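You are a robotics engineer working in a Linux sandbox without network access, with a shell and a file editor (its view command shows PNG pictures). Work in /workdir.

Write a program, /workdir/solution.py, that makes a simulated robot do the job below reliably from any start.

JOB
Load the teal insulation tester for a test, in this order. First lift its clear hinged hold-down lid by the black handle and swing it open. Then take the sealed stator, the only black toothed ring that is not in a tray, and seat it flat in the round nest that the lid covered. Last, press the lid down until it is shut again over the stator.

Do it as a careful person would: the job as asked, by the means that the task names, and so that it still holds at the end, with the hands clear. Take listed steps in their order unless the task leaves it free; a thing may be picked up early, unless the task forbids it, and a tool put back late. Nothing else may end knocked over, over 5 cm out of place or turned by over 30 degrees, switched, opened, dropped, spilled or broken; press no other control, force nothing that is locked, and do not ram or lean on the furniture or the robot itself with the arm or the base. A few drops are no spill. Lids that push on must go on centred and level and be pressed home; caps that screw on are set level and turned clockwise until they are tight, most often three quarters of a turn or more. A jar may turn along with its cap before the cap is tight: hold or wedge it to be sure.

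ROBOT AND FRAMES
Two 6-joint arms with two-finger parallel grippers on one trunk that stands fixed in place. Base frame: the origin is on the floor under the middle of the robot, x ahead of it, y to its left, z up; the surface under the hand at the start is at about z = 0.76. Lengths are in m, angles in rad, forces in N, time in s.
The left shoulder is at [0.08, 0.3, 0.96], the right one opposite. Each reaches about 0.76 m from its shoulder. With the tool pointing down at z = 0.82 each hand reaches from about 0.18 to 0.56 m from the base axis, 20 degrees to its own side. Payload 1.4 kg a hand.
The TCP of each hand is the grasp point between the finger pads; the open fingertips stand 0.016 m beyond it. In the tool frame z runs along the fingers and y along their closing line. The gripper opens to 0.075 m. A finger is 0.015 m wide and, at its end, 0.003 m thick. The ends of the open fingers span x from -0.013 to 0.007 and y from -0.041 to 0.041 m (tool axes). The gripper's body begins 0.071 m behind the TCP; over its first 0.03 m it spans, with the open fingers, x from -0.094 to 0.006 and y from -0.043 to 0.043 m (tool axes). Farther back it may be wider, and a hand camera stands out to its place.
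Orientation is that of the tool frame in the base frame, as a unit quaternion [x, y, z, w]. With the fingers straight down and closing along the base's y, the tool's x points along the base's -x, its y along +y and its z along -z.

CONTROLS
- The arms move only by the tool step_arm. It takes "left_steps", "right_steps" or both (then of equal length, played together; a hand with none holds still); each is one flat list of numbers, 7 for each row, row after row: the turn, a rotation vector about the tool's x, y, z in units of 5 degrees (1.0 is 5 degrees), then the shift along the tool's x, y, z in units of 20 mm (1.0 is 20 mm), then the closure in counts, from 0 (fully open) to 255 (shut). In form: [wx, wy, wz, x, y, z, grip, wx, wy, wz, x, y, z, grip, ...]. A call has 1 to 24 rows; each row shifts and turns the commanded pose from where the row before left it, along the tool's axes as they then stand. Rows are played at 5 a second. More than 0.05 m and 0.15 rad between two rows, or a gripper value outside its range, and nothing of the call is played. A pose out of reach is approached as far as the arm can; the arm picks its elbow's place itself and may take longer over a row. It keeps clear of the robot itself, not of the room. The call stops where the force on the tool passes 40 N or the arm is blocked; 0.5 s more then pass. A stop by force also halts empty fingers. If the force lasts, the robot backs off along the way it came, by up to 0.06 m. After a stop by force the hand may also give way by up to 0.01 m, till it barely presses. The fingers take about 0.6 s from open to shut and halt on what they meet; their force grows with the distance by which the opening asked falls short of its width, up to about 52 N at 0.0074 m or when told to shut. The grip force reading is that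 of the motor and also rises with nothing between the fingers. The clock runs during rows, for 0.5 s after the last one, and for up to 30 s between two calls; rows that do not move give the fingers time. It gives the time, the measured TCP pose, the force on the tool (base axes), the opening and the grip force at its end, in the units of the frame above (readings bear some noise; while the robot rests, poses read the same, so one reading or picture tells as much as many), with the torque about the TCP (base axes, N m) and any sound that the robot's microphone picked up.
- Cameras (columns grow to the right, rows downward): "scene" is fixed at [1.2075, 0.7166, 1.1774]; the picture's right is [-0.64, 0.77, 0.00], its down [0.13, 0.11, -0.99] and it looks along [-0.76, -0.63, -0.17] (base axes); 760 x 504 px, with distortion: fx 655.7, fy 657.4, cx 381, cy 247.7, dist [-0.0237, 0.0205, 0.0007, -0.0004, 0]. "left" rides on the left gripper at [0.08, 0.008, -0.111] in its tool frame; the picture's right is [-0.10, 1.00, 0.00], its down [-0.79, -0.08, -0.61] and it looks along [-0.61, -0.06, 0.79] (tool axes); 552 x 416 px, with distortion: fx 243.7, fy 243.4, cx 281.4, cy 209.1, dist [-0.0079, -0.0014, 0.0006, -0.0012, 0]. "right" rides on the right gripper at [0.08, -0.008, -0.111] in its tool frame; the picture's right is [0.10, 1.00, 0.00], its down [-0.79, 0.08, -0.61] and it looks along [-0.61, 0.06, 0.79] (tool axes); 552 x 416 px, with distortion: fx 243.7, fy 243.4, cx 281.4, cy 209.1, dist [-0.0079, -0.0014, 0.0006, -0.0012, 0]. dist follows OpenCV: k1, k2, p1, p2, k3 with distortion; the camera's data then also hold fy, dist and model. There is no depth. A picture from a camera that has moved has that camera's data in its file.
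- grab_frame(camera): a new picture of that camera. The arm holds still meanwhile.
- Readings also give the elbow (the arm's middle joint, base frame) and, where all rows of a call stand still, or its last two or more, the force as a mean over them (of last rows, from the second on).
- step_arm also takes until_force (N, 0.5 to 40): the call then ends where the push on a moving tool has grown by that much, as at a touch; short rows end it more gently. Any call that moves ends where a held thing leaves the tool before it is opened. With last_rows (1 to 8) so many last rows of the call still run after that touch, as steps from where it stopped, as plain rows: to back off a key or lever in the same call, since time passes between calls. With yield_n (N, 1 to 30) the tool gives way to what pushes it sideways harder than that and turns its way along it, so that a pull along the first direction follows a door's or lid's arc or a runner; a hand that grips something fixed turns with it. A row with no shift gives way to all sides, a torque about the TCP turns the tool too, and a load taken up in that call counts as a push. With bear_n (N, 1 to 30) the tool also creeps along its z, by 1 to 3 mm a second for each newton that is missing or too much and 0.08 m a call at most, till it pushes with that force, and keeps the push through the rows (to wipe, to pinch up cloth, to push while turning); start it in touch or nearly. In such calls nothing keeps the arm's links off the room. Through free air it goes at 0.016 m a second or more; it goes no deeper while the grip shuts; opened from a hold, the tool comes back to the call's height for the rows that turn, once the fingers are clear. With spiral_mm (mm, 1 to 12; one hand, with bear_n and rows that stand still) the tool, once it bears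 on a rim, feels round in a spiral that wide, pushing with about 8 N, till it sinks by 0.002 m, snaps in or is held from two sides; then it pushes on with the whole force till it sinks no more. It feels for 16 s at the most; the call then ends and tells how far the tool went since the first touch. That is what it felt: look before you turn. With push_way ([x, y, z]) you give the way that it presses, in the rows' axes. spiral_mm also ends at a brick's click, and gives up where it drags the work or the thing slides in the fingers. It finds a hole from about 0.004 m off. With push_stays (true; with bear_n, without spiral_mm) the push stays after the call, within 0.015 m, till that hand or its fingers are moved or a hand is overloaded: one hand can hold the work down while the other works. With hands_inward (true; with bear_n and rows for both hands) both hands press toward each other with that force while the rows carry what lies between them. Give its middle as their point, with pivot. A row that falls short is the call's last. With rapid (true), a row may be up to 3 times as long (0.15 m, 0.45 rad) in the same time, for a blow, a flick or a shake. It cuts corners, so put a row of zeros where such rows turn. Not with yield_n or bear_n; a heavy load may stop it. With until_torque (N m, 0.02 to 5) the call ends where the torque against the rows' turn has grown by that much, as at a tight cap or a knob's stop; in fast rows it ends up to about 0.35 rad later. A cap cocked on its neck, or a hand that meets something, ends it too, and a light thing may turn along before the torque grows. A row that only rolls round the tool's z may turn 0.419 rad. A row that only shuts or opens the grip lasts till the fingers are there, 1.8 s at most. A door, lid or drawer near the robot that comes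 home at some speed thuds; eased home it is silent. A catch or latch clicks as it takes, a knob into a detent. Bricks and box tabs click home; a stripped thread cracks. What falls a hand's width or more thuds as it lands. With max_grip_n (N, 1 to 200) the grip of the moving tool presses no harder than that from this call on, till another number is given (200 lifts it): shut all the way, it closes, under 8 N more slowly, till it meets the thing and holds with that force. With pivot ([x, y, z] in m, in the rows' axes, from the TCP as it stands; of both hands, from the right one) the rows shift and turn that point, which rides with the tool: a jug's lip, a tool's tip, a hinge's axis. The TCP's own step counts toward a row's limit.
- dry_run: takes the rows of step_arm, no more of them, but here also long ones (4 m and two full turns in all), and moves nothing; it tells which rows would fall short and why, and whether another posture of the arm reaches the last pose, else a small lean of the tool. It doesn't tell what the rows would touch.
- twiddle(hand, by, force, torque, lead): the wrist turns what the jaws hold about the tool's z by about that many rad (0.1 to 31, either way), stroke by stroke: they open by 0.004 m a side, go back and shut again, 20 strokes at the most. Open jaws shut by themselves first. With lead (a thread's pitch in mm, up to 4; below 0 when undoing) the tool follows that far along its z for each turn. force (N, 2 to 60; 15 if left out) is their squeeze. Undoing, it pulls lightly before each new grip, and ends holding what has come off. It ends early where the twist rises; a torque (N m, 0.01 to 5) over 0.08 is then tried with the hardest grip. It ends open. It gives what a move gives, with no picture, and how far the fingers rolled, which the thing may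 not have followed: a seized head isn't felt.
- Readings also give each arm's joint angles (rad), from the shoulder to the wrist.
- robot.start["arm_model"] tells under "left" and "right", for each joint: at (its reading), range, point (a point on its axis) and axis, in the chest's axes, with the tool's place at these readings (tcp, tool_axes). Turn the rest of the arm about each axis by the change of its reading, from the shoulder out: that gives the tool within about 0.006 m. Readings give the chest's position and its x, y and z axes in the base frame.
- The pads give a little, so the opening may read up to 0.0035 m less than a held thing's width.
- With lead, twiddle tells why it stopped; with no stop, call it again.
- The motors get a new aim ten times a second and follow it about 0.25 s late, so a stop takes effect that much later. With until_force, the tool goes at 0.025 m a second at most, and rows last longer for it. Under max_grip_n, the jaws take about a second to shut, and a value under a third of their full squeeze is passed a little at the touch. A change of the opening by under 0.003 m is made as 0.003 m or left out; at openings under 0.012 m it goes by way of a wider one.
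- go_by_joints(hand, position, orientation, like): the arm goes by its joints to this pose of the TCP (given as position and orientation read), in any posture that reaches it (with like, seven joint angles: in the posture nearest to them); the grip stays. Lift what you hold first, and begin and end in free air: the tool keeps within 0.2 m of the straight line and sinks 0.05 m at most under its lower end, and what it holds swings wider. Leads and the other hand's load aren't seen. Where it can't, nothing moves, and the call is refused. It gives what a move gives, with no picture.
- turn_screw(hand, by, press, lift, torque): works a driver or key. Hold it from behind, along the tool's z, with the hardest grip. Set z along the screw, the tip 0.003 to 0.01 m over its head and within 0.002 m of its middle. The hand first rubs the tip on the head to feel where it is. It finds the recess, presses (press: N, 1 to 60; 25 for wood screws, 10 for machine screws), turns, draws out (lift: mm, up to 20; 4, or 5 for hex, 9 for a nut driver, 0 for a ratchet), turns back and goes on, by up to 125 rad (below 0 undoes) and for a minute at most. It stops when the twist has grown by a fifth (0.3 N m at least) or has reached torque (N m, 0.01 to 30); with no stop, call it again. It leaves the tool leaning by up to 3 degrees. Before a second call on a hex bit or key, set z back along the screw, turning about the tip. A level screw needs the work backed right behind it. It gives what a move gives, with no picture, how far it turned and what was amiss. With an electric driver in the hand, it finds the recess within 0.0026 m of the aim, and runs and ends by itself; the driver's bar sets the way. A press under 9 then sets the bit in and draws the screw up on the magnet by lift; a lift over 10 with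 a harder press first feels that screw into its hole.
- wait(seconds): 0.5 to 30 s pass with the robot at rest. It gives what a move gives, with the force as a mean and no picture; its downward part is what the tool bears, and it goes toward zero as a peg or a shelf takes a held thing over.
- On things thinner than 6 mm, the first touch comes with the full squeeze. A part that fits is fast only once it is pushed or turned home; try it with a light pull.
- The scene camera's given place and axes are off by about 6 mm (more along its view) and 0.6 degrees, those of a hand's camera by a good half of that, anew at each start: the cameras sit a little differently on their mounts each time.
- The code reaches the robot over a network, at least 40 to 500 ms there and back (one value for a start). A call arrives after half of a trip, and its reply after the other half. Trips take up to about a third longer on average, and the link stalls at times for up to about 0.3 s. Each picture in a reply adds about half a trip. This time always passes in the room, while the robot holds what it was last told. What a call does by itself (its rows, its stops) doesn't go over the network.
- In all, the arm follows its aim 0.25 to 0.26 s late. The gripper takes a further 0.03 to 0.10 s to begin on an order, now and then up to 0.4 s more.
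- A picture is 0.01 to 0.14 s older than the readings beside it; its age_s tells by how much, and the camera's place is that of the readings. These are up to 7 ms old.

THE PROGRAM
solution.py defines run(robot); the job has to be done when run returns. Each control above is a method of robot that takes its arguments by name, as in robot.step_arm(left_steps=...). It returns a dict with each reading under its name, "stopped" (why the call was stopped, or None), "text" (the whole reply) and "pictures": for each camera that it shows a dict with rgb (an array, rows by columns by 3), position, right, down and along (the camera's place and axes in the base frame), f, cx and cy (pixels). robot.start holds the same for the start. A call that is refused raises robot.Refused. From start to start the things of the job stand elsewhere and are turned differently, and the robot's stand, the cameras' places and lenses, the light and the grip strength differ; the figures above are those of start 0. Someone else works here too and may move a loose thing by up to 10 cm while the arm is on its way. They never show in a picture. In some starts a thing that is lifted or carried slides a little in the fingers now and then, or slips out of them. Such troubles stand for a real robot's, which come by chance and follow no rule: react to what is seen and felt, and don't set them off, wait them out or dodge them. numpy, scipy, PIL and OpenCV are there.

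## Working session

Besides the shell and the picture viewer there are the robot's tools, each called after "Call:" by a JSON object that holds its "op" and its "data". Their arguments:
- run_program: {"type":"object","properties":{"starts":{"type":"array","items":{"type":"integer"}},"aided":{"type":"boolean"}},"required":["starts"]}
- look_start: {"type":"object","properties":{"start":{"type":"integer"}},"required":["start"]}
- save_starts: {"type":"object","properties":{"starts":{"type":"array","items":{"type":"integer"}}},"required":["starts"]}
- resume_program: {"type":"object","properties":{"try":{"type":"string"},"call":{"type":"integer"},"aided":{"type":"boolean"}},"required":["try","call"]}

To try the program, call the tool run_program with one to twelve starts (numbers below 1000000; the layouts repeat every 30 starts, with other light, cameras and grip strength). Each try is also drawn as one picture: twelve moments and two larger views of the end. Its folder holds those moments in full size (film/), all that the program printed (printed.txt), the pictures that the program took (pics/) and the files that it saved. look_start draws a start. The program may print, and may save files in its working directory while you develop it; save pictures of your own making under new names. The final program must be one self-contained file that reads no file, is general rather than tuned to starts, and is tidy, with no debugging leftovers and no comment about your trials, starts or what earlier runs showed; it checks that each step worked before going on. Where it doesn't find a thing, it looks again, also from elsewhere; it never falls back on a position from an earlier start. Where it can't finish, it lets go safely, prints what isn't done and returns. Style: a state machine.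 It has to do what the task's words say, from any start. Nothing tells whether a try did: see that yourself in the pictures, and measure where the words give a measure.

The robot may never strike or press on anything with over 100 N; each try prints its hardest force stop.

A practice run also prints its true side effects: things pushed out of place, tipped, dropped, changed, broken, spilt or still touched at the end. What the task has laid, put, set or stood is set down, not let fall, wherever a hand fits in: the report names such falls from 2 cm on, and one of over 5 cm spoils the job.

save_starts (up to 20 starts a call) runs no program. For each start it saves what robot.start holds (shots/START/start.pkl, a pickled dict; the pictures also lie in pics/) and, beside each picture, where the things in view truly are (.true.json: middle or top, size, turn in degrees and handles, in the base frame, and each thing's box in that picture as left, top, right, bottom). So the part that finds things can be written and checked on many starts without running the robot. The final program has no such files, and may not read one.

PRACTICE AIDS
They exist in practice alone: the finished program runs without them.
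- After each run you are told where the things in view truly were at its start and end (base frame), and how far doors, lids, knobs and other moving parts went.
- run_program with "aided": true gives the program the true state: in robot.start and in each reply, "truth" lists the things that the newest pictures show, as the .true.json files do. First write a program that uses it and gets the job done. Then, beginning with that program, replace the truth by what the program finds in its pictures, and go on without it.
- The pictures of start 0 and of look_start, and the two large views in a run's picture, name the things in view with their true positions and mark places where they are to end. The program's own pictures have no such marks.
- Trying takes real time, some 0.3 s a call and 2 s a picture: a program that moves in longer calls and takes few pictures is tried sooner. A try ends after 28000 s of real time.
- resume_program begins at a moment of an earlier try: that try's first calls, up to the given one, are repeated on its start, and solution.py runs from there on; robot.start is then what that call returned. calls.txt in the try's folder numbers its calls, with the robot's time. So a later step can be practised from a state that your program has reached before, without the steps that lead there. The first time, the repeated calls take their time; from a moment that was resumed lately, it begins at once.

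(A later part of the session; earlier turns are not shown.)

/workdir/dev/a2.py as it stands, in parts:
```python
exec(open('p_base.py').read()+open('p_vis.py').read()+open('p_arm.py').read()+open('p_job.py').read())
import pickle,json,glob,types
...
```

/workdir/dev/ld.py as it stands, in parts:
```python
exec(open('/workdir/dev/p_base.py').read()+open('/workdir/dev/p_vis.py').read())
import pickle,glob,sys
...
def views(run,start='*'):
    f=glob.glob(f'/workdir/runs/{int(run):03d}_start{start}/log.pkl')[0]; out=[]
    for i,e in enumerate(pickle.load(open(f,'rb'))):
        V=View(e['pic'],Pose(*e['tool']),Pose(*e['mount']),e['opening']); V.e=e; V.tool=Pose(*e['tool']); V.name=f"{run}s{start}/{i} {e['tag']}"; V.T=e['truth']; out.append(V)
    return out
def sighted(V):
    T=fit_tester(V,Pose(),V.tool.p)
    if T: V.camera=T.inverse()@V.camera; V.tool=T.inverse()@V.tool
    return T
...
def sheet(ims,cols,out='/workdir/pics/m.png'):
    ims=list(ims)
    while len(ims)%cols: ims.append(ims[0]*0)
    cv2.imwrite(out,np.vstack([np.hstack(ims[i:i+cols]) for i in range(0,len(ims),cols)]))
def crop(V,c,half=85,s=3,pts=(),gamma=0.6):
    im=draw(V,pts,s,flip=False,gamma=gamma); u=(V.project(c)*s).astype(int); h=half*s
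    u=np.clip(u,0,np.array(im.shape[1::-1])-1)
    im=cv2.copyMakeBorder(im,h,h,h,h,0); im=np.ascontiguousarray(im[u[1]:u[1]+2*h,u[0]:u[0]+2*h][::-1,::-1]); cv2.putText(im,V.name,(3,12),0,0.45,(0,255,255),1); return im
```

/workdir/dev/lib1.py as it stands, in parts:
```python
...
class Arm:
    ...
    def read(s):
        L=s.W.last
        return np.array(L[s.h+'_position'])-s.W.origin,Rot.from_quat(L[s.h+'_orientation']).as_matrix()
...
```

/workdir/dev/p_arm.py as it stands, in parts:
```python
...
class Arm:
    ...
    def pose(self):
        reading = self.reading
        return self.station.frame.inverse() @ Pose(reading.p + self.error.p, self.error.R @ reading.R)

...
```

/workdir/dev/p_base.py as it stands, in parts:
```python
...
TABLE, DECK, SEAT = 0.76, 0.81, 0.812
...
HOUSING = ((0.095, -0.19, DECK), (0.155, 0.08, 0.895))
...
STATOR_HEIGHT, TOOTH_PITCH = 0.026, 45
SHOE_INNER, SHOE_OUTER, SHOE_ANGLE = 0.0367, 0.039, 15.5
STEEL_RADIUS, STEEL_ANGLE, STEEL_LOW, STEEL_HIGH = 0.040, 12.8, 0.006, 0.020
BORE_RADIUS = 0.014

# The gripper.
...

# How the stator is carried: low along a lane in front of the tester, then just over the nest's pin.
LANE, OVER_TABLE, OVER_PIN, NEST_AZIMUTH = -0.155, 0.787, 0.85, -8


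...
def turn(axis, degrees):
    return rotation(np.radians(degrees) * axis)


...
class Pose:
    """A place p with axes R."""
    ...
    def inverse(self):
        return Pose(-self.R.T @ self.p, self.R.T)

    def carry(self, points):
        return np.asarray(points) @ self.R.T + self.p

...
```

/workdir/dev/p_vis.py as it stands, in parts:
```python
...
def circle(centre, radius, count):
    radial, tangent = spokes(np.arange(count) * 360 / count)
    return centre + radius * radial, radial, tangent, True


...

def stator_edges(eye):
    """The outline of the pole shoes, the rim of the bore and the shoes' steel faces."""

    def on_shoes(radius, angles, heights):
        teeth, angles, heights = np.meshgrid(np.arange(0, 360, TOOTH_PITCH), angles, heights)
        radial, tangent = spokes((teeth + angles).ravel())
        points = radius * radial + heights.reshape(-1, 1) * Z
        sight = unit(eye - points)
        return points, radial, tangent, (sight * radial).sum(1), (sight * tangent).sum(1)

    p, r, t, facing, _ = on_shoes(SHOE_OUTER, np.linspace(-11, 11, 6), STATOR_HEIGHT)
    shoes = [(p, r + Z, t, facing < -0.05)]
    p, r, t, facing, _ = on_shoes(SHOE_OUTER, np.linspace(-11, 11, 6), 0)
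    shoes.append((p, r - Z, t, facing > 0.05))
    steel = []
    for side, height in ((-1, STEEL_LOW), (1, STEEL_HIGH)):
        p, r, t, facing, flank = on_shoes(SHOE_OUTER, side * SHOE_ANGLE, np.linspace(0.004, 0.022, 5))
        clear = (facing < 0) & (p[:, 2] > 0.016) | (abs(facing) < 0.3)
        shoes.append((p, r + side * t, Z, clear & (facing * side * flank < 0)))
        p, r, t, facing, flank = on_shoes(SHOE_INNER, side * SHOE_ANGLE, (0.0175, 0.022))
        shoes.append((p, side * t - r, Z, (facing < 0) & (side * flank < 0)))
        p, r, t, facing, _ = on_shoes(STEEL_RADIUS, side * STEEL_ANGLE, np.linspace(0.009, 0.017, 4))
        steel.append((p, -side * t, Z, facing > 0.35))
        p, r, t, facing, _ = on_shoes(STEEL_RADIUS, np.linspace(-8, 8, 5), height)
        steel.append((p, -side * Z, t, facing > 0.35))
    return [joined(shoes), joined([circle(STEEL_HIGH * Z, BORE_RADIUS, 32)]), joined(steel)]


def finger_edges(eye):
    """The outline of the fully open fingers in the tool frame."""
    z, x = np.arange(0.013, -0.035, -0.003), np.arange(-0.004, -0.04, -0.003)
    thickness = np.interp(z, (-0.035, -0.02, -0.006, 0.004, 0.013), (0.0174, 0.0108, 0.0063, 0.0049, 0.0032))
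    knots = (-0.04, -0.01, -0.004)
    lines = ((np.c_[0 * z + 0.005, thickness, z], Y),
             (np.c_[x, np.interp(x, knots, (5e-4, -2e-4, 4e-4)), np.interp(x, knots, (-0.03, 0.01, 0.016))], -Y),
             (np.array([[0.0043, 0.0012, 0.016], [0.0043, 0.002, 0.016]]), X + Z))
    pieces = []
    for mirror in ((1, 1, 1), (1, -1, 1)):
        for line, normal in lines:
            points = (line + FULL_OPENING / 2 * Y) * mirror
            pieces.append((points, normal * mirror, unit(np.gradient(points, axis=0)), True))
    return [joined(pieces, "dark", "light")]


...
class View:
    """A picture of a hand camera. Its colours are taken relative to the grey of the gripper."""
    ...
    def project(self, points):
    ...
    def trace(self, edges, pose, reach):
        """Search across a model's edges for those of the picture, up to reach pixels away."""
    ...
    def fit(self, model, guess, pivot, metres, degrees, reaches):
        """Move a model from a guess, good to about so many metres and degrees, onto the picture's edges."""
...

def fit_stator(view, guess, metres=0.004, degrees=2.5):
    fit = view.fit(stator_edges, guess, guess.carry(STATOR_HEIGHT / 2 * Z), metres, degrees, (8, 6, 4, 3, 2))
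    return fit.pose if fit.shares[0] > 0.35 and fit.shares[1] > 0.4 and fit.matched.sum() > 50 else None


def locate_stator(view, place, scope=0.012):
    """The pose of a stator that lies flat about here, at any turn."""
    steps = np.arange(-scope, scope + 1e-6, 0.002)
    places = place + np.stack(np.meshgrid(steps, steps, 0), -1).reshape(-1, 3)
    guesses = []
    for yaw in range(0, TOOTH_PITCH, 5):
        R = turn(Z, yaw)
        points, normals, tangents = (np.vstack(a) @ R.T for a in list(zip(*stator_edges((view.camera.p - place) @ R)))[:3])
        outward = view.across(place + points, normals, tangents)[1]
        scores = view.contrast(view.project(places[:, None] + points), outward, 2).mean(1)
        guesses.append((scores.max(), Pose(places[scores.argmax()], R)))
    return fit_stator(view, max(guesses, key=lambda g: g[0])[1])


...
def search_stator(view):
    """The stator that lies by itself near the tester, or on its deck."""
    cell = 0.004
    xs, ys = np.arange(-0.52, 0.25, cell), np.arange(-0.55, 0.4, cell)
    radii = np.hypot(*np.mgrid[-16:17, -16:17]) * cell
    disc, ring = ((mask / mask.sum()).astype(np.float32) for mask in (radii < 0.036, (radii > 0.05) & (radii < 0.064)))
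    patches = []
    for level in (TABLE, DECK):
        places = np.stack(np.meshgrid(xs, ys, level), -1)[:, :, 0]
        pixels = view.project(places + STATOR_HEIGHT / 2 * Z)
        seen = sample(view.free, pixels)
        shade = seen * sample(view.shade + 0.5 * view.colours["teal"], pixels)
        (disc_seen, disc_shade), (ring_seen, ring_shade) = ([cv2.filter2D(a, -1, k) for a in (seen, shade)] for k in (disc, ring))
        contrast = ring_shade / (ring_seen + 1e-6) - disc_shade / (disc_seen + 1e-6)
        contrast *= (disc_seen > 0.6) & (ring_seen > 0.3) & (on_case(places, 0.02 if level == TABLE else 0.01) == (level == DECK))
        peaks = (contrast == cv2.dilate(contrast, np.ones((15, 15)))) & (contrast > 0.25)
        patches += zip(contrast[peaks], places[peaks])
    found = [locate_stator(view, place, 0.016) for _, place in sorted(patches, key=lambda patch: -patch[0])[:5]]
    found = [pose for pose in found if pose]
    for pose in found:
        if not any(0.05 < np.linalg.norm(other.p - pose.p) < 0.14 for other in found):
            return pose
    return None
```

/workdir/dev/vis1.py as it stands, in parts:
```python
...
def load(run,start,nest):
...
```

Call:
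{"op": "resume_program", "data": {"try": "010_start19", "call": 104, "aided": true}}

```text
start 19: the program ran to its end; ended at 121 s after 3 calls; force stops 0; side effects: none; picture: runs/012_start19/film.png
truly, at the start (base frame, m): tester lid middle [0.492, 0.115, 0.847], turned to -0.0 degrees (shut 0.0, open 95.0); sealed stator middle [0.258, 0.076, 0.773], turned -8.0 degrees; tester nest top [0.495, 0.115, 0.812], turned -90.0 degrees; marker pen middle [0.42, 0.285, 0.769], turned -8.0 degrees; drip pan middle [0.477, -0.34, 0.768], turned -88.0 degrees; nozzle cap middle [0.47, -0.4, 0.784], turned -90.0 degrees; ink pad middle [0.435, 0.415, 0.768], turned -90.0 degrees; pad of batch slips middle [0.275, 0.29, 0.764], turned -86.0 degrees; rag middle [0.28, -0.372, 0.769], its own corners [[0.2, -0.361, 0.761], [0.206, -0.447, 0.77], [0.368, -0.363, 0.766], [0.347, -0.309, 0.76]], 58% lying open; contact pad middle [0.495, 0.115, 0.837], slid to -0.0 (shut 0.0, open 0.003); rubber stamp middle [0.26, 0.44, 0.799], turned -86.0 degrees; insulation tester cord middle [0.633, 0.32, 0.769]; sealant tube middle [0.328, -0.535, 0.77], turned 122.0 degrees; test button middle [0.46, -0.03, 0.814], slid to -0.0 (shut 0.0, open 0.004); parts brush middle [0.67, -0.3, 0.777], turned -82.0 degrees; insulation tester middle [0.53, 0.06, 0.827], turned -90.0 degrees
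truly, at the end (base frame, m): tester lid middle [0.57, 0.115, 0.925], turned to 95.0 degrees (shut 0.0, open 95.0); sealed stator middle [0.341, 0.105, 0.773], turned 94.0 degrees; pad of batch slips middle [0.275, 0.29, 0.764], turned -86.0 degrees; marker pen middle [0.42, 0.285, 0.769], turned -8.0 degrees; test button middle [0.459, -0.03, 0.814], slid to -0.0 (shut 0.0, open 0.004); tester power switch middle [0.508, 0.02, 0.822], turned to -0.0 degrees (shut 0.0, open 50.0); sealant tube middle [0.328, -0.535, 0.77], turned 122.0 degrees; rag middle [0.28, -0.372, 0.769], its own corners [[0.2, -0.361, 0.761], [0.206, -0.447, 0.77], [0.368, -0.363, 0.766], [0.347, -0.309, 0.76]], 58% lying open; nozzle cap middle [0.47, -0.4, 0.784], turned -90.0 degrees; insulation tester middle [0.529, 0.06, 0.827], turned -90.0 degrees; contact pad middle [0.56, 0.115, 0.923], slid to -0.0 (shut 0.0, open 0.003); drip pan middle [0.477, -0.34, 0.768], turned -88.0 degrees; ink pad middle [0.435, 0.415, 0.768], turned -90.0 degrees; bare stator middle [0.29, -0.704, 0.802], turned -90.0 degrees; rubber stamp middle [0.26, 0.44, 0.799], turned -86.0 degrees; bare stator middle [0.398, -0.706, 0.774], turned -58.0 degrees
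truly, parts that move: tester lid turns from 0 (shut) to 95 (open) degrees: -0 at the start, -0 to 95 on the way, 95 at the end; contact pad slides from 0 (shut) to 3 (open) mm: -0 at the start, -0 to -0 on the way, -0 at the end; test button slides from 0 (shut) to 4 (open) mm: -0 at the start, -0 to -0 on the way, -0 at the end; tester power switch turns from 0 (shut) to 50 (open) degrees: -0 at the start, -0 to -0 on the way, -0 at the end; solvent spray trigger turns from 0 (shut) to 20 (open) degrees: -0 at the start, -0 to -0 on the way, -0 at the end
120.3 None [0.3213, 0.1276, 0.8196] {'left hand out of reach, approached as far as the arm can': "row 4 (row 4: the arm would meet the robot's body; short by 0.007 m and 0.017 rad)", "left joints allow a turn about the tool's z of": [2.618, 0.0]}
{'stopped': None, 'text': "left hand would fall short: row 1 (row 1: the arm would meet the robot's body; short by 0.04 m and 0.0 rad; another posture of the arm reaches the last pose)", 'left hand would fall short': "row 1 (row 1: the arm would meet the robot's body; short by 0.04 m and 0.0 rad; another posture of the arm reaches the last pose)"}
{'stopped': None, 'text': "left hand would fall short: row 1, 2, 3 (row 1: the arm would meet the robot's body; short by 0.04 m and 0.0 rad; another posture of the arm reaches the last pose)", 'left hand would fall short': "row 1, 2, 3 (row 1: the arm would meet the robot's body; short by 0.04 m and 0.0 rad; another posture of the arm reaches the last pose)"}
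{'stopped': None, 'text': "left hand would fall short: row 1, 2 (row 1: the arm would meet the robot's body; short by 0.108 m and 0.0 rad; no clear posture reaches the last pose from here; it does with the tool turned by [-0.105, 0.192, -0.14] rad about the base axes)", 'left hand would fall short': "row 1, 2 (row 1: the arm would meet the robot's body; short by 0.108 m and 0.0 rad; no clear posture reaches the last pose from here; it does with the tool turned by [-0.105, 0.192, -0.14] rad about the base axes)"}
```

```bash
cd /workdir/dev; cat > a3.py <<'E'
exec(open('ld.py').read())
# per-point misses of the stator model in close views, to refine the model
rows=[]
for run,s in ((8,17),(9,17),(10,1),(10,8),(10,19)):
    for i,V in enumerate(views(run,s)):
        tag=V.e['tag']; st=V.T.get('sealed stator')
        if not st or not tag.startswith(('follow','see_held')) or V.e['hand']!='left': continue
        F=Pose(*V.e['frame']); nest=np.array(V.T['tester nest']['top'])*[1,1,0] if 'tester nest' in V.T else None
        if V.e['held'] is not None: g=V.tool@Pose(*V.e['held'])
        else:
            lay=pickle.load(open('layouts.pkl','rb'))[s%30][0]
            p=np.array(st['centre'])-lay-[0,0,0.013]
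            g=None
            for dz in (0,0.004):
                g=g or locate_stator(V,p+dz*Z,0.014)
            if g is None: g=Pose(p,turn(Z,st['yaw']))
        f=V.fit(stator_edges,g,g.carry(0.013*Z),0.004,4,(8,6,4,3,2))
        d=np.linalg.norm(f.pose.p-V.camera.p)
        print(V.name,round(d,3),f.matched,f.shares.round(2),'tilt',round(f.pose.tilt,1),st['tilt'])
        rows.append((V,f))
ims=[]
for k in (2,3,12,13,30,31):
    V,f=rows[k]; E=stator_edges(f.pose.inverse().carry(V.camera.p))
    ims.append(crop(V,f.pose.carry(0.013*Z),85,3,[(f.pose.carry(e.points),c) for e,c in zip(E,((0,0,255),(0,255,0),(255,255,0)))]))
sheet(ims,3)
E
python3 a3.py
```

```text
8s17/7 follow_stato:789 0.243 [46 32 36] [0.65 1.   0.88] tilt 0.6 0
9s17/7 follow_stato:789 0.205 [52 28 37] [0.72 0.88 0.84] tilt 0.7 0
9s17/8 follow_stato:789 0.172 [45 27 33] [0.65 0.84 0.77] tilt 0.3 0
9s17/9 follow_stato:789 0.153 [40 18 25] [0.62 0.86 0.6 ] tilt 0.9 0
9s17/10 see_held:796 0.155 [31 16 27] [0.53 0.8  0.68] tilt 4.3 4
9s17/11 see_held:796 0.155 [34 15 27] [0.59 0.79 0.68] tilt 1.2 1
9s17/12 see_held:796 0.157 [31 14 27] [0.53 0.7  0.68] tilt 2.6 2
9s17/13 see_held:796 0.156 [30 15 24] [0.52 0.75 0.6 ] tilt 0.4 1
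9s17/14 see_held:796 0.156 [27 16 22] [0.47 0.84 0.55] tilt 0.2 1
9s17/15 see_held:796 0.156 [28 18 27] [0.48 0.95 0.68] tilt 0.9 2
10s1/6 follow_stato:786 0.196 [37 28 26] [0.51 0.88 0.6 ] tilt 2.2 0
10s1/7 follow_stato:786 0.172 [38 26 23] [0.55 0.81 0.52] tilt 2.0 0
10s1/8 follow_stato:786 0.151 [29 14 17] [0.45 0.67 0.4 ] tilt 1.5 0
10s1/9 see_held:795 0.153 [25 15 21] [0.44 0.75 0.5 ] tilt 2.9 2
10s1/10 see_held:795 0.155 [33  9 16] [0.59 0.47 0.4 ] tilt 3.8 5
10s1/11 see_held:795 0.157 [29 13 18] [0.53 0.72 0.5 ] tilt 4.8 6
10s1/12 see_held:795 0.157 [27 14 18] [0.5  0.78 0.5 ] tilt 0.5 1
10s1/13 see_held:795 0.157 [31 13 20] [0.58 0.81 0.56] tilt 0.6 1
10s1/14 see_held:795 0.158 [31 12 20] [0.56 0.71 0.56] tilt 1.6 4
10s8/6 follow_stato:786 0.202 [44 28 35] [0.6  0.88 0.85] tilt 1.0 0
10s8/7 follow_stato:786 0.176 [32 23 20] [0.48 0.77 0.48] tilt 0.7 0
10s8/8 follow_stato:786 0.157 [28 13 23] [0.48 0.62 0.55] tilt 0.6 0
10s8/9 see_held:795 0.158 [38  6 20] [0.66 0.35 0.5 ] tilt 1.9 1
10s8/15 follow_stato:786 0.203 [45 29 28] [0.62 0.91 0.7 ] tilt 0.8 0
10s8/16 follow_stato:786 0.177 [34 23 28] [0.5  0.72 0.67] tilt 0.2 0
10s8/17 follow_stato:786 0.153 [30 13 22] [0.51 0.65 0.52] tilt 0.6 0
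10s8/18 see_held:795 0.154 [23  4 17] [0.37 0.27 0.4 ] tilt 2.1 0
10s8/24 follow_stato:786 0.203 [48 25 31] [0.66 0.78 0.78] tilt 1.1 0
10s8/25 follow_stato:786 0.178 [40 21 25] [0.6  0.72 0.6 ] tilt 0.9 0
10s8/26 follow_stato:786 0.153 [36 19 26] [0.58 0.79 0.62] tilt 0.8 0
10s8/27 see_held:795 0.156 [18 16 17] [0.32 0.84 0.42] tilt 7.4 6
10s8/36 follow_stato:786 0.199 [47 29 34] [0.65 0.91 0.83] tilt 1.0 0
10s8/37 follow_stato:786 0.179 [45 20 26] [0.66 0.69 0.62] tilt 0.8 0
10s8/38 follow_stato:786 0.162 [29 14 31] [0.46 0.64 0.7 ] tilt 1.9 0
10s8/39 see_held:795 0.158 [28 10 23] [0.52 0.56 0.57] tilt 0.8 1
10s8/40 see_held:795 0.159 [26 12 18] [0.48 0.71 0.47] tilt 1.6 3
10s8/41 see_held:795 0.159 [35  8 19] [0.65 0.42 0.53] tilt 0.4 2
10s8/42 see_held:795 0.159 [29  9 18] [0.54 0.5  0.47] tilt 0.9 3
10s8/43 see_held:795 0.159 [31  9 19] [0.57 0.5  0.5 ] tilt 0.4 2
10s8/44 see_held:795 0.158 [33 10 21] [0.61 0.56 0.55] tilt 0.4 2
10s19/6 follow_stato:786 0.193 [51 26 30] [0.7  0.81 0.71] tilt 2.7 0
10s19/7 follow_stato:786 0.174 [44 23 27] [0.63 0.72 0.64] tilt 3.1 0
10s19/8 follow_stato:786 0.15 [35 13 25] [0.56 0.65 0.6 ] tilt 3.3 0
10s19/10 follow_stato:786 0.193 [51 26 32] [0.7  0.81 0.74] tilt 2.6 0
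10s19/11 follow_stato:786 0.178 [38 27 27] [0.55 0.84 0.64] tilt 2.2 0
10s19/12 follow_stato:786 0.151 [34 19 25] [0.57 0.9  0.6 ] tilt 2.9 0
10s19/13 see_held:795 0.153 [36 13 29] [0.61 0.65 0.72] tilt 2.9 0
10s19/14 see_held:795 0.156 [13  5 10] [0.24 0.31 0.25] tilt 3.7 23
10s19/20 follow_stato:786 0.17 [38 20 31] [0.6  0.62 0.76] tilt 1.1 0
10s19/21 follow_stato:786 0.174 [34 25 23] [0.49 0.78 0.55] tilt 1.6 0
10s19/22 follow_stato:786 0.155 [31 16 25] [0.49 0.8  0.58] tilt 1.3 0
10s19/23 see_held:795 0.153 [37 13 24] [0.62 0.72 0.55] tilt 1.0 2
10s19/24 see_held:795 0.154 [31 12 21] [0.52 0.63 0.48] tilt 1.2 3
10s19/25 see_held:795 0.154 [29 10 24] [0.48 0.53 0.55] tilt 0.9 2
10s19/26 see_held:795 0.155 [38  7 20] [0.63 0.37 0.45] tilt 0.6 3
10s19/27 see_held:795 0.154 [36 11 24] [0.6  0.58 0.55] tilt 0.5 2
10s19/28 see_held:795 0.154 [26 14 24] [0.43 0.74 0.55] tilt 1.1 3
```

View /workdir/pics/m.png

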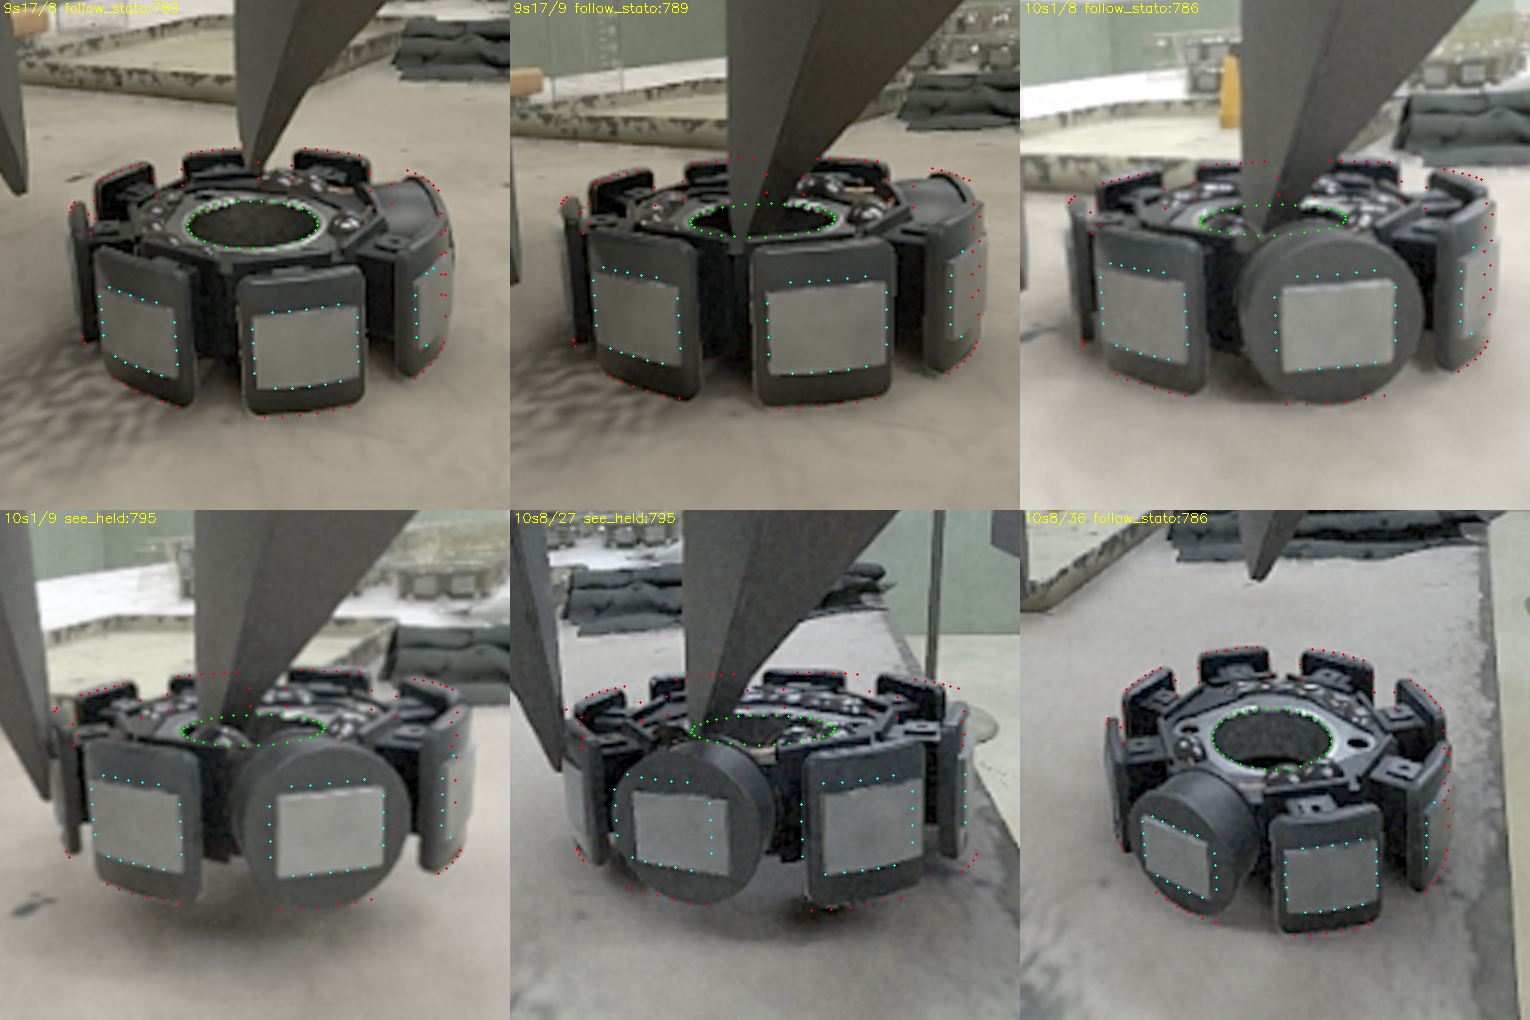

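```bash
cd /workdir/dev; python3 - <<'E'
import json,glob
for f in glob.glob('/workdir/shots/0/pics/*.true.json'):
    d=json.load(open(f))
    for t in (d if isinstance(d,list) else d.get('things',d.get('truth'))):
        if t['name']=='sealed stator': print(t)
E
cat > a4.py <<'E'
src=open('a3.py').read().split("ims=[]")[0].replace("print(V.name","(V.name")
exec(src)
from scipy.optimize import least_squares
rows=[(V,f) for V,f in rows if f.matched.sum()>58]
print(len(rows))
names=['SHOE_OUTER','SHOE_INNER','SHOE_ANGLE','STEEL_ANGLE','STEEL_LOW','STEEL_HIGH','STATOR_HEIGHT','BORE_RADIUS','HUB']
steps=[3e-4,5e-4,0.4,0.4,3e-4,3e-4,3e-4,3e-4,4e-4]
HUB=STEEL_HIGH
s=open('p_vis.py').read(); a=s.index('def stator_edges'); b=s.index('def finger_edges')
exec(s[a:b].replace('circle(STEEL_HIGH * Z','circle(HUB * Z'))
def score():
    tot=0
    for k,(V,f) in enumerate(rows):
        g=V.fit(stator_edges,f.pose,f.pose.carry(0.013*Z),0.004,4,(3,2))
        E=stator_edges(g.pose.inverse().carry(V.camera.p))
        for e in E:
            px,out,pts,n=V.trace(e,g.pose,3); m=((V.project(g.pose.carry(pts))-px)*out).sum(1)
            tot+=np.exp(-0.5*(m/0.7)**2).sum()/max(n,1)*(0.5 if e is E[1] else 1)
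    return tot/len(rows)
best=score(); print(best)
for it in range(2):
  for n,st in zip(names,steps):
    for sg in (1,-1):
        moved=False
        while True:
            globals()[n]+=sg*st; sc=score()
            if sc>best+1e-3: best=sc; moved=True
            else: globals()[n]-=sg*st; break
        if moved: break
    print(n,round(globals()[n],4),round(best,3),flush=True)
E
time python3 a4.py
```

```text
{'name': 'sealed stator', 'centre': [0.349, -0.023, 0.773], 'size': [0.08, 0.08, 0.026], 'yaw': 28.0, 'tilt': 0, 'foot_top_z': [0.76, 0.786], 'box': [354, 353, 398, 379]}
{'name': 'sealed stator', 'centre': [0.349, -0.023, 0.773], 'size': [0.08, 0.08, 0.026], 'yaw': 28.0, 'tilt': 0, 'foot_top_z': [0.76, 0.786], 'box': [532, 75, 564, 148]}
{'name': 'sealed stator', 'centre': [0.349, -0.023, 0.773], 'size': [0.08, 0.08, 0.026], 'yaw': 28.0, 'tilt': 0, 'foot_top_z': [0.76, 0.786], 'box': [-3, 105, 6, 142]}
51
1.4292974408194612
SHOE_OUTER 0.0384 1.459
SHOE_INNER 0.0367 1.459
SHOE_ANGLE 15.9 1.463
STEEL_ANGLE 12.8 1.463
STEEL_LOW 0.006 1.463
STEEL_HIGH 0.0185 1.584
STATOR_HEIGHT 0.026 1.584
BORE_RADIUS 0.014 1.584
HUB 0.02 1.584
SHOE_OUTER 0.0387 1.587
SHOE_INNER 0.0367 1.587
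SHOE_ANGLE 15.9 1.587
STEEL_ANGLE 12.8 1.587
STEEL_LOW 0.006 1.587
STEEL_HIGH 0.0188 1.592
STATOR_HEIGHT 0.026 1.592
BORE_RADIUS 0.014 1.592
HUB 0.02 1.592
real	2m3.203s
user	2m1.568s
sys	0m0.688s
```

```bash
cd /workdir/runs; sed -n '403,436p' 010_start8/printed.txt | grep -v "fit\|sight" | cut -c1-170;  sed -n '227,263p' 010_start19/printed.txt | grep -v "fit\|sight" | cut -c1-170 | tail -14
```

```text
== SEAT_STATOR
seat_stator:949  l t320 k1 pos [-161.2   18.2  827.6] err [-2.2 -8.  15.5] [-1.8  0.7 -0.6] lead [ 6.3 -6.2 13.3] w 0.0289 57.5 F [-1  1 -3] 
   look#40 see_held:795  LID 95.0 ST [-161.  -10.  803.] yaw 43.0 tilt 3
seat_stator:951  l t322 k1 pos [-156.2   29.4  872.2] err [-1.6  3.1 -2.4] [0.2 0.2 0.4] lead [ 8.  -9.2 15.7] w 0.0289 58.3 F [ 1 -2 -4] 
seat_stator:954  l t324 k1 pos [-80.6  25.8 880.2] err [-1.  -0.5  5.6] [-0.4 -0.5  0.6] lead [ 9.  -8.7 10. ] w 0.0289 58.2 F [-3  3 -2] 
   look#41 see_held:795  LID 95.0 ST [-81.  -4. 856.] yaw 0.0 tilt 2
seat_stator:956  l t325 k1 pos [-66.5  25.7 870.8] err [-1.6 -0.2 -0.9] [-0.1  0.7 -0.2] lead [10.6 -8.5 11. ] w 0.0289 58.1 F [-6  4 -2] 
seat_stator:958  l t327 k1 pos [ -3.4  24.2 871.6] err [ 1.5 -1.7  1.9] [-0.4 -0.5 -0.2] lead [ 9.2 -6.8  9.1] w 0.0289 58.0 F [-3  2 -1] 
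   look#42 see_held:795  LID 95.0 ST [  0.  -2. 848.] yaw 0.0 tilt 3
seat_stator:958  l t328 k1 pos [ -2.4  24.4 866.4] err [ 2.5 -1.8  2.5] [-0.3 -0.2  0.3] lead [ 6.7 -5.   6.6] w 0.0289 57.2 F [-6  5 -1] 
   look#43 see_held:795  LID 95.0 ST [  0.  -1. 843.] yaw 0.0 tilt 2
seat_stator:961  l t329 k1 pos [ -3.7  25.2 866.1] err [ 0.9 -1.  -0.6] [-0.2  0.  -0.2] lead [ 5.8 -4.   7.2] w 0.0289 58.2 F [ 2 -1 -1] 
lower:817        l t330 k1 pos [ -5.3  26.7 862.7] err [-0.7  0.5  2.4] [ 0.2  0.3 -0.2] lead [ 6.6 -4.4  4.8] w 0.0289 57.5 F [ 0 -1  0] 
lower:817        l t331 k1 pos [ -5.3  26.4 852.9] err [-0.7  0.2 -1.6] [ 0.1  0.2 -0.1] lead [ 7.3 -4.6  6.4] w 0.0289 57.9 F [-3  2 -1] 
lower:817        l t332 k1 pos [ -4.9  26.2 847.2] err [-0.3 -0.  -1.4] [-0.1 -0.2 -0. ] lead [ 7.6 -4.6  7.8] w 0.0289 57.9 F [ 4 -2 -2] 
lower:817        l t332 k1 pos [ -4.8  26.5 845.5] err [-0.2  0.3  2.7] [-0.1 -0.2 -0. ] lead [ 7.8 -4.9  5.1] w 0.0289 57.9 F [ 1 -1  1] 
lower:818        l t333 k1 pos [ -4.9  26.3 845.2] err [-0.3  0.1  2.4] [ 0.  -0.2 -0.1] lead [ 8.1 -4.9  2.7] w 0.0289 57.6 F [-2  2  1] 
lower:818        l t334 k1 pos [ -4.6  27.1 844.8] err [-0.   0.9  2. ] [-0.  -0.1 -0. ] lead [ 8.1 -5.8  0.6] w 0.0289 57.8 F [-5  4  2] 
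   look#44 see_held:795  LID 95.0 ST [ -1.   2. 822.] yaw 0.0 tilt 2
let_go:823       opening 0.04 -> 0.0399 0.0 pos [  2.4  27.7 847.8] 
let_go:824       l t337 k0.0 pos [-15.3  30.9 888.7] err [ 2.3  0.2 -4.8] [0.1 0.1 0. ] lead [-2.3 -0.2  4.8] w 0.0399 0.1 F [ 4 -1 -1] 
seat_stator:958  l t166 k1 pos [ -2.   24.1 870.7] err [ 2.1 -1.7  1.9] [-0.3 -0.4 -0.2] lead [-3.7 -4.3 33.7] w 0.0293 49.9 F [-9  2 -4] 
   look#26 see_held:795  NESTMOVED [-1.  0.  0.] LID 95.0 ST [  0.  -3. 847.] yaw 34.0 tilt 3
seat_stator:958  l t167 k1 pos [ -2.3  23.1 866.3] err [ 1.8 -2.8  3.3] [-0.5  0.   0. ] lead [-5.5 -1.5 30.5] w 0.0293 49.3 F [-4  2 -1] 
   look#27 see_held:795  NESTMOVED [-1.  0.  0.] LID 95.0 ST [  0.  -1. 844.] yaw 34.0 tilt 2
seat_stator:961  l t168 k1 pos [ -2.9  26.3 865. ] err [ 1.1  0.4 -1.7] [-0.   0.1  0.1] lead [-6.6 -1.9 32.1] w 0.0293 49.6 F [ 2  0 -2] 
lower:817        l t169 k1 pos [ -5.6  27.  859.7] err [-1.6  1.1  0.4] [ 0.   0.2 -0.1] lead [-5.  -3.  31.7] w 0.0293 49.4 F [2 0 0] 
lower:817        l t170 k1 pos [ -4.3  25.6 853.9] err [-0.3 -0.3  0.4] [ 0.1  0.2 -0. ] lead [-4.7 -2.7 31.3] w 0.0293 49.3 F [-1  0  0] 
lower:817        l t171 k1 pos [ -1.7  25.6 849.9] err [ 2.3 -0.3  2.1] [-0.  -0.4 -0.1] lead [-7.  -2.4 29.2] w 0.0293 49.8 F [-1 -1  0] 
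lower:817        l t172 k1 pos [ -2.5  25.3 846.1] err [ 1.5 -0.6  4.1] [-0.3 -0.8 -0.2] lead [-8.5 -1.8 25.1] w 0.0293 49.7 F [0 0 1] 
lower:818        l t173 k1 pos [ -2.4  24.8 845.3] err [ 1.6 -1.1  3.3] [-0.3 -0.8 -0.1] lead [-10.   -0.7  21.9] w 0.0293 48.8 F [-6  3  2] 
lower:818        l t174 k1 pos [ -2.1  25.6 845.1] err [ 1.9 -0.3  3.1] [-0.3 -0.8 -0.1] lead [-11.9  -0.3  18.8] w 0.0293 48.9 F [-5  2  2] 
   look#28 see_held:795  NESTMOVED [-1.  0.  0.] LID 95.0 ST [  1.   0. 823.] yaw 34.0 tilt 3
let_go:823       opening 0.04 -> 0.0402 0.1 pos [ -1.3  25.8 845.9] 
let_go:824       l t176 k0.0 pos [ -5.3  28.4 866.1] err [ 14.8  -0.5 -26. ] [-0.1 -0.4  0.1] lead [-14.8   0.5  26. ] w 0.0402 0.0 F [ 2 -1 -2] 
```

```bash
cd /workdir/dev; mkdir -p bak; cp p_*.py bak/; python3 - <<'E'
def sub(f, *pairs):
    s=open(f).read()
    for a,b in zip(pairs[::2],pairs[1::2]):
        assert s.count(a)==1,(f,a,s.count(a))
        s=s.replace(a,b)
    open(f,'w').write(s)
sub('p_base.py',
'''SHOE_INNER, SHOE_OUTER, SHOE_ANGLE = 0.0367, 0.039, 15.5
STEEL_RADIUS, STEEL_ANGLE, STEEL_LOW, STEEL_HIGH = 0.040, 12.8, 0.006, 0.020
BORE_RADIUS = 0.014
''','''SHOE_INNER, SHOE_OUTER, SHOE_ANGLE = 0.0367, 0.0387, 15.9
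STEEL_RADIUS, STEEL_ANGLE, STEEL_LOW, STEEL_HIGH = 0.040, 12.8, 0.006, 0.0188
BORE_RADIUS, BORE_TOP = 0.014, 0.02
''',
'''# How the stator is carried: low along a lane in front of the tester, then just over the nest's pin.
LANE, OVER_TABLE, OVER_PIN, NEST_AZIMUTH = -0.155, 0.787, 0.85, -8
''','''
# The stator is carried low along a lane in front of the tester, then just over the nest's pin.
# A steeper hand would meet the open lid, and a flatter one would bring its camera to the table.
LANE, OVER_TABLE, OVER_PIN = -0.155, 0.787, 0.85
LANE_AZIMUTH, NEST_AZIMUTH = -30, -8
GRASP_TILT, CARRY_TILTS, MAX_SLIP = 45, (41, 48), 13
'''[1:])
sub('p_vis.py',
'circle(STEEL_HIGH * Z, BORE_RADIUS, 32)','circle(BORE_TOP * Z, BORE_RADIUS, 32)',
'''def fit_stator(view, guess, metres=0.004, degrees=2.5):
    fit = view.fit(stator_edges, guess, guess.carry(STATOR_HEIGHT / 2 * Z), metres, degrees, (8, 6, 4, 3, 2))
    return fit.pose if fit.shares[0] > 0.35 and fit.shares[1] > 0.4 and fit.matched.sum() > 50 else None
''','''def fit_stator(view, guesses, degrees, share):
    """The stator's pose from the best of some guesses, if this share of its edges is seen there."""
    fits = [view.fit(stator_edges, g, g.carry(STATOR_HEIGHT / 2 * Z), 0.004, degrees, (8, 8, 5, 3, 2)) for g in guesses]
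    best = max(fits, key=lambda fit: fit.shares @ (0.4, 0.2, 0.4))
    return best.pose if best.shares @ (0.4, 0.2, 0.4) > share and best.matched.sum() > 45 else None
''',
'def locate_stator(view, place, scope=0.012):','def locate_stator(view, place, scope, share=0.42):',
'''    return fit_stator(view, max(guesses, key=lambda g: g[0])[1])
''','''    return fit_stator(view, [guess for _, guess in sorted(guesses, key=lambda g: g[0])[-2:]], 2.5, share)
''',
'np.arange(-0.52, 0.25, cell), np.arange(-0.55, 0.4, cell)','np.arange(-0.48, HOUSING[0][0], cell), np.arange(-0.5, 0.35, cell)',
'''    found = [locate_stator(view, place, 0.016) for _, place in sorted(patches, key=lambda patch: -patch[0])[:5]]
''','''    found = [locate_stator(view, place, 0.016, 0.58) for _, place in sorted(patches, key=lambda p: -p[0])[:8]]
''')
E
cat > a5.py <<'E'
exec(open('ld.py').read())
import time
_f=View.fit; FL=[]
def fit(s,m,*a):
    r=_f(s,m,*a)
    if m is stator_edges: FL.append(r)
    return r
View.fit=fit
L=pickle.load(open('layouts.pkl','rb'))
for run,s in ((8,17),(9,17),(10,1),(10,8),(10,19)):
    for i,V in enumerate(views(run,s)):
        tag=V.e['tag']; st=V.T.get('sealed stator'); FL.clear()
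        if not st: continue
        p=np.array(st['centre'])-L[s%30][0]-[0,0,0.013]
        if tag.startswith('find_stator'):
            sighted(V); t=time.time(); r=search_stator(V)
            print(V.name, None if r is None else ((r.p-p)*1000).round(1), round(time.time()-t,1),'s', [(round(float(f.shares@(.4,.2,.4)),2),int(np.linalg.norm(f.pose.p-p)*1000)) for f in FL])
        elif tag.startswith('follow'):
            r=locate_stator(V,p+[0,0,0.002],0.014); print(V.name, r is not None, [round(float(f.shares@(.4,.2,.4)),2) for f in FL])
        elif tag.startswith('see_held'):
            r=fit_stator(V,[V.tool@Pose(R=turn(Y,a))@Pose(*V.e['held']) for a in (0,8,-8)],6,0.42); print(V.name, r is not None, [(round(float(f.shares@(.4,.2,.4)),2),round(180-(V.tool.inverse()@f.pose).tilt)) for f in FL])
        elif tag.startswith('insp') and abs(p[:2]).max()<0.02 and V.T['tester lid']['now']>80:
            sighted(V); r=locate_stator(V,SEAT*Z,0.004); print(V.name, r and ((r.p-p)*1000).round(1), r and round(r.tilt,1), [round(float(f.shares@(.4,.2,.4)),2) for f in FL])
E
python3 a5.py
```

```text
8s17/6 find_stator:761 [-0.   0.1 -0.8] 1.7 s [(0.08, 263), (0.1, 267), (0.83, 0), (0.75, 0), (0.23, 271), (0.21, 270), (0.06, 377), (0.07, 376), (0.11, 334), (0.1, 339), (0.12, 373), (0.09, 380), (0.17, 281), (0.18, 281), (0.18, 275), (0.16, 274)]
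8s17/7 follow_stato:789 True [0.79, 0.77]
9s17/6 find_stator:761 [ 0.3  0.2 -1.1] 1.6 s [(0.08, 263), (0.08, 267), (0.83, 1), (0.8, 1), (0.21, 271), (0.23, 270), (0.14, 335), (0.14, 334), (0.1, 369), (0.09, 378), (0.13, 270), (0.15, 272), (0.17, 282), (0.18, 281), (0.2, 259), (0.2, 263)]
9s17/7 follow_stato:789 True [0.74, 0.69]
9s17/8 follow_stato:789 True [0.77, 0.72]
9s17/9 follow_stato:789 True [0.69, 0.74]
9s17/10 see_held:796 True [(0.74, 42), (0.75, 42), (0.65, 42)]
9s17/11 see_held:796 True [(0.76, 42), (0.76, 42), (0.69, 42)]
9s17/12 see_held:796 True [(0.65, 42), (0.72, 42), (0.69, 42)]
9s17/13 see_held:796 True [(0.73, 42), (0.7, 42), (0.64, 42)]
9s17/14 see_held:796 True [(0.73, 42), (0.65, 42), (0.71, 42)]
9s17/15 see_held:796 True [(0.73, 42), (0.73, 42), (0.7, 42)]
9s17/17 inspect:679 [ 0.6 -1.1 -1.8] 2.9 [0.81, 0.82]
9s17/18 inspect:679 [ 1.3 -1.2 -2. ] 2.8 [0.81, 0.82]
9s17/19 inspect:679 [-0.2 -0.6 -1.2] 2.8 [0.79, 0.78]
9s17/20 inspect:679 [ 1.1 -1.3 -0.8] 2.8 [0.79, 0.81]
10s1/5 find_stator:911 [ 0.8 -2.  -1.3] 1.7 s [(0.7, 2), (0.73, 2), (0.06, 325), (0.06, 324), (0.09, 371), (0.1, 368), (0.31, 236), (0.23, 231), (0.06, 415), (0.07, 398), (0.12, 401), (0.12, 400), (0.14, 312), (0.15, 311), (0.15, 298), (0.14, 296)]
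10s1/6 follow_stato:786 True [0.62, 0.62]
10s1/7 follow_stato:786 True [0.69, 0.65]
10s1/8 follow_stato:786 True [0.34, 0.45]
10s1/9 see_held:795 True [(0.59, 41), (0.59, 41), (0.57, 41)]
10s1/10 see_held:795 True [(0.6, 37), (0.26, 48), (0.62, 37)]
10s1/11 see_held:795 True [(0.65, 33), (0.36, 41), (0.64, 33)]
10s1/12 see_held:795 True [(0.59, 33), (0.58, 33), (0.62, 33)]
10s1/13 see_held:795 True [(0.61, 33), (0.59, 33), (0.63, 33)]
10s1/14 see_held:795 True [(0.63, 33), (0.64, 33), (0.67, 33)]
10s1/15 inspections:748 [-4.9 -6.3 -1.5] 2.2 [0.7, 0.72]
10s1/16 inspections:748 [-3.6 -6.7 -1.2] 2.1 [0.69, 0.72]
10s8/5 find_stator:911 [-0.1 -1.6 -1.6] 1.8 s [(0.87, 2), (0.89, 2), (0.19, 235), (0.3, 233), (0.33, 263), (0.32, 263), (0.12, 385), (0.14, 381), (0.15, 333), (0.12, 333), (0.06, 195), (0.04, 193), (0.12, 249), (0.14, 247), (0.11, 169), (0.16, 148)]
10s8/6 follow_stato:786 True [0.71, 0.73]
10s8/7 follow_stato:786 True [0.59, 0.67]
10s8/8 follow_stato:786 True [0.59, 0.54]
10s8/9 see_held:795 True [(0.58, 42), (0.6, 43), (0.6, 42)]
10s8/10 find_stator:911 [ 1.  -1.8 -2.5] 1.6 s [(0.89, 3), (0.87, 3), (0.23, 232), (0.33, 228), (0.18, 400), (0.21, 401), (0.17, 242), (0.18, 242), (0.16, 333), (0.13, 334), (0.01, 191), (0.04, 199), (0.07, 368), (0.11, 367), (0.14, 165), (0.14, 165)]
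10s8/11 find_stator:911 [ 1.  -1.7 -1.4] 1.7 s [(0.25, 201), (0.27, 201), (0.9, 2), (0.89, 2), (0.14, 454), (0.15, 450), (0.07, 532), (0.09, 542), (0.17, 267), (0.18, 269), (0.09, 283), (0.08, 276), (0.35, 349), (0.34, 349), (0.19, 201), (0.17, 200)]
10s8/13 follow_stato:786 False [0.43, 0.42]
10s8/14 find_stator:911 [ 0.1 -1.  -1.8] 1.7 s [(0.84, 2), (0.84, 2), (0.24, 232), (0.3, 232), (0.16, 397), (0.15, 396), (0.15, 331), (0.14, 331), (0.16, 252), (0.18, 253), (0.03, 194), (0.04, 193), (0.14, 148), (0.14, 163), (0.14, 417), (0.1, 417)]
10s8/15 follow_stato:786 True [0.74, 0.68]
10s8/16 follow_stato:786 True [0.7, 0.68]
10s8/17 follow_stato:786 True [0.56, 0.65]
10s8/18 see_held:795 True [(0.61, 43), (0.55, 43), (0.62, 43)]
10s8/19 find_stator:911 [ 0.3 -0.8 -1.7] 1.7 s [(0.84, 1), (0.84, 2), (0.31, 225), (0.32, 226), (0.27, 259), (0.29, 253), (0.17, 399), (0.19, 400), (0.17, 240), (0.15, 240), (0.13, 333), (0.16, 364), (0.04, 202), (0.05, 202), (0.15, 147), (0.18, 167)]
10s8/20 find_stator:911 [ 0.5 -1.  -0.4] 1.6 s [(0.22, 201), (0.26, 206), (0.8, 1), (0.84, 1), (0.17, 451), (0.14, 448), (0.11, 560), (0.11, 542), (0.06, 280), (0.09, 288), (0.2, 266), (0.19, 270), (0.37, 348), (0.31, 349), (0.16, 201), (0.19, 200)]
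10s8/22 follow_stato:786 False [0.45, 0.44]
10s8/23 find_stator:911 [-0.3 -0.5 -0.9] 1.5 s [(0.82, 1), (0.83, 1), (0.31, 231), (0.29, 232), (0.13, 397), (0.14, 397), (0.14, 333), (0.13, 333), (0.13, 251), (0.16, 247), (0.02, 196), (0.04, 203), (0.12, 164), (0.15, 148), (0.19, 341), (0.2, 340)]
10s8/24 follow_stato:786 True [0.7, 0.73]
10s8/25 follow_stato:786 True [0.67, 0.65]
10s8/26 follow_stato:786 True [0.64, 0.63]
10s8/27 see_held:795 True [(0.43, 45), (0.34, 47), (0.3, 39)]
10s8/28 find_stator:911 [ 0.3 -1.5 -2.4] 1.6 s [(0.79, 2), (0.83, 2), (0.38, 231), (0.33, 233), (0.18, 400), (0.11, 382), (0.31, 260), (0.26, 261), (0.15, 257), (0.12, 256), (0.17, 365), (0.15, 366), (0.15, 335), (0.17, 336), (0.06, 200), (0.05, 197)]
10s8/30 follow_stato:786 False [0.0, 0.0]
10s8/31 find_stator:911 [-0.2 -1.  -2.3] 1.8 s [(0.84, 2), (0.86, 2), (0.23, 238), (0.28, 236), (0.15, 396), (0.09, 384), (0.15, 329), (0.13, 329), (0.15, 253), (0.16, 253), (0.04, 191), (0.05, 186), (0.15, 151), (0.17, 172), (0.08, 358), (0.1, 361)]
10s8/32 find_stator:911 [-0.3  1.7  0.5] 1.6 s [(0.29, 205), (0.29, 205), (0.89, 1), (0.85, 1), (0.11, 448), (0.17, 448), (0.39, 347), (0.43, 348), (0.18, 273), (0.16, 269), (0.08, 269), (0.08, 272), (0.09, 533), (0.1, 539), (0.16, 177), (0.15, 180)]
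10s8/34 follow_stato:786 False [0.4, 0.44]
10s8/35 find_stator:911 [-0.2 -1.1 -2.1] 1.6 s [(0.83, 2), (0.86, 2), (0.28, 236), (0.2, 238), (0.13, 397), (0.14, 397), (0.16, 333), (0.12, 332), (0.1, 187), (0.04, 200), (0.15, 255), (0.12, 252), (0.15, 151), (0.11, 169), (0.23, 338), (0.19, 339)]
10s8/36 follow_stato:786 True [0.76, 0.8]
10s8/37 follow_stato:786 True [0.72, 0.74]
10s8/38 follow_stato:786 True [0.68, 0.66]
10s8/39 see_held:795 True [(0.63, 42), (0.68, 42), (0.63, 41)]
10s8/40 see_held:795 True [(0.63, 40), (0.65, 40), (0.67, 40)]
10s8/41 see_held:795 True [(0.63, 41), (0.7, 41), (0.64, 41)]
10s8/42 see_held:795 True [(0.63, 40), (0.69, 41), (0.62, 40)]
10s8/43 see_held:795 True [(0.67, 40), (0.7, 41), (0.63, 40)]
10s8/44 see_held:795 True [(0.63, 41), (0.62, 41), (0.62, 41)]
10s8/45 inspections:748 [ 0.8 -0.4 -1.2] 2.0 [0.69, 0.66]
10s8/46 inspections:748 [ 0.3 -0.4 -1.1] 1.9 [0.69, 0.69]
10s19/5 find_stator:911 None 1.5 s [(0.22, 478), (0.23, 478), (0.5, 1), (0.55, 0), (0.2, 434), (0.17, 435), (0.12, 336), (0.1, 335), (0.03, 179), (0.04, 178), (0.18, 231), (0.19, 231), (0.16, 378), (0.16, 379), (0.09, 340), (0.06, 339)]
10s19/6 follow_stato:786 True [0.67, 0.71]
10s19/7 follow_stato:786 True [0.7, 0.7]
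10s19/8 follow_stato:786 True [0.64, 0.7]
10s19/9 find_stator:911 None 1.6 s [(0.49, 0), (0.51, 0), (0.19, 431), (0.22, 431), (0.31, 474), (0.36, 476), (0.07, 336), (0.1, 337), (0.06, 176), (0.04, 175), (0.18, 232), (0.18, 232), (0.17, 382), (0.1, 372), (0.11, 340), (0.1, 339)]
10s19/10 follow_stato:786 True [0.73, 0.72]
10s19/11 follow_stato:786 True [0.67, 0.77]
10s19/12 follow_stato:786 True [0.72, 0.76]
10s19/13 see_held:795 True [(0.72, 42), (0.78, 42), (0.68, 42)]
10s19/14 see_held:795 False [(0.16, 45), (0.2, 47), (0.25, 31)]
10s19/18 find_stator:911 None 1.7 s [(0.24, 459), (0.16, 455), (0.46, 0), (0.4, 0), (0.18, 457), (0.2, 458), (0.18, 267), (0.18, 269), (0.04, 254), (0.02, 254), (0.13, 148), (0.17, 147), (0.14, 350), (0.18, 350), (0.12, 313), (0.18, 317)]
10s19/19 find_stator:911 [ 1.5 -1.3 -2.5] 1.7 s [(0.75, 3), (0.74, 2), (0.23, 269), (0.25, 271), (0.23, 461), (0.22, 459), (0.16, 295), (0.1, 295), (0.33, 467), (0.32, 470), (0.21, 278), (0.16, 273), (0.15, 349), (0.17, 349), (0.2, 147), (0.15, 147)]
10s19/20 follow_stato:786 True [0.63, 0.66]
10s19/21 follow_stato:786 True [0.69, 0.71]
10s19/22 follow_stato:786 True [0.68, 0.69]
10s19/23 see_held:795 True [(0.58, 40), (0.6, 41), (0.58, 40)]
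10s19/24 see_held:795 True [(0.61, 40), (0.63, 40), (0.61, 40)]
10s19/25 see_held:795 True [(0.64, 40), (0.62, 40), (0.65, 40)]
10s19/26 see_held:795 True [(0.61, 40), (0.59, 40), (0.65, 39)]
10s19/27 see_held:795 True [(0.62, 39), (0.59, 39), (0.6, 39)]
10s19/28 see_held:795 True [(0.59, 40), (0.59, 40), (0.58, 39)]
10s19/29 inspections:748 [ 1.4 -1.1 -1.3] 1.9 [0.71, 0.66]
10s19/30 inspections:748 [ 0.8 -1.1 -0.9] 1.9 [0.79, 0.78]
```

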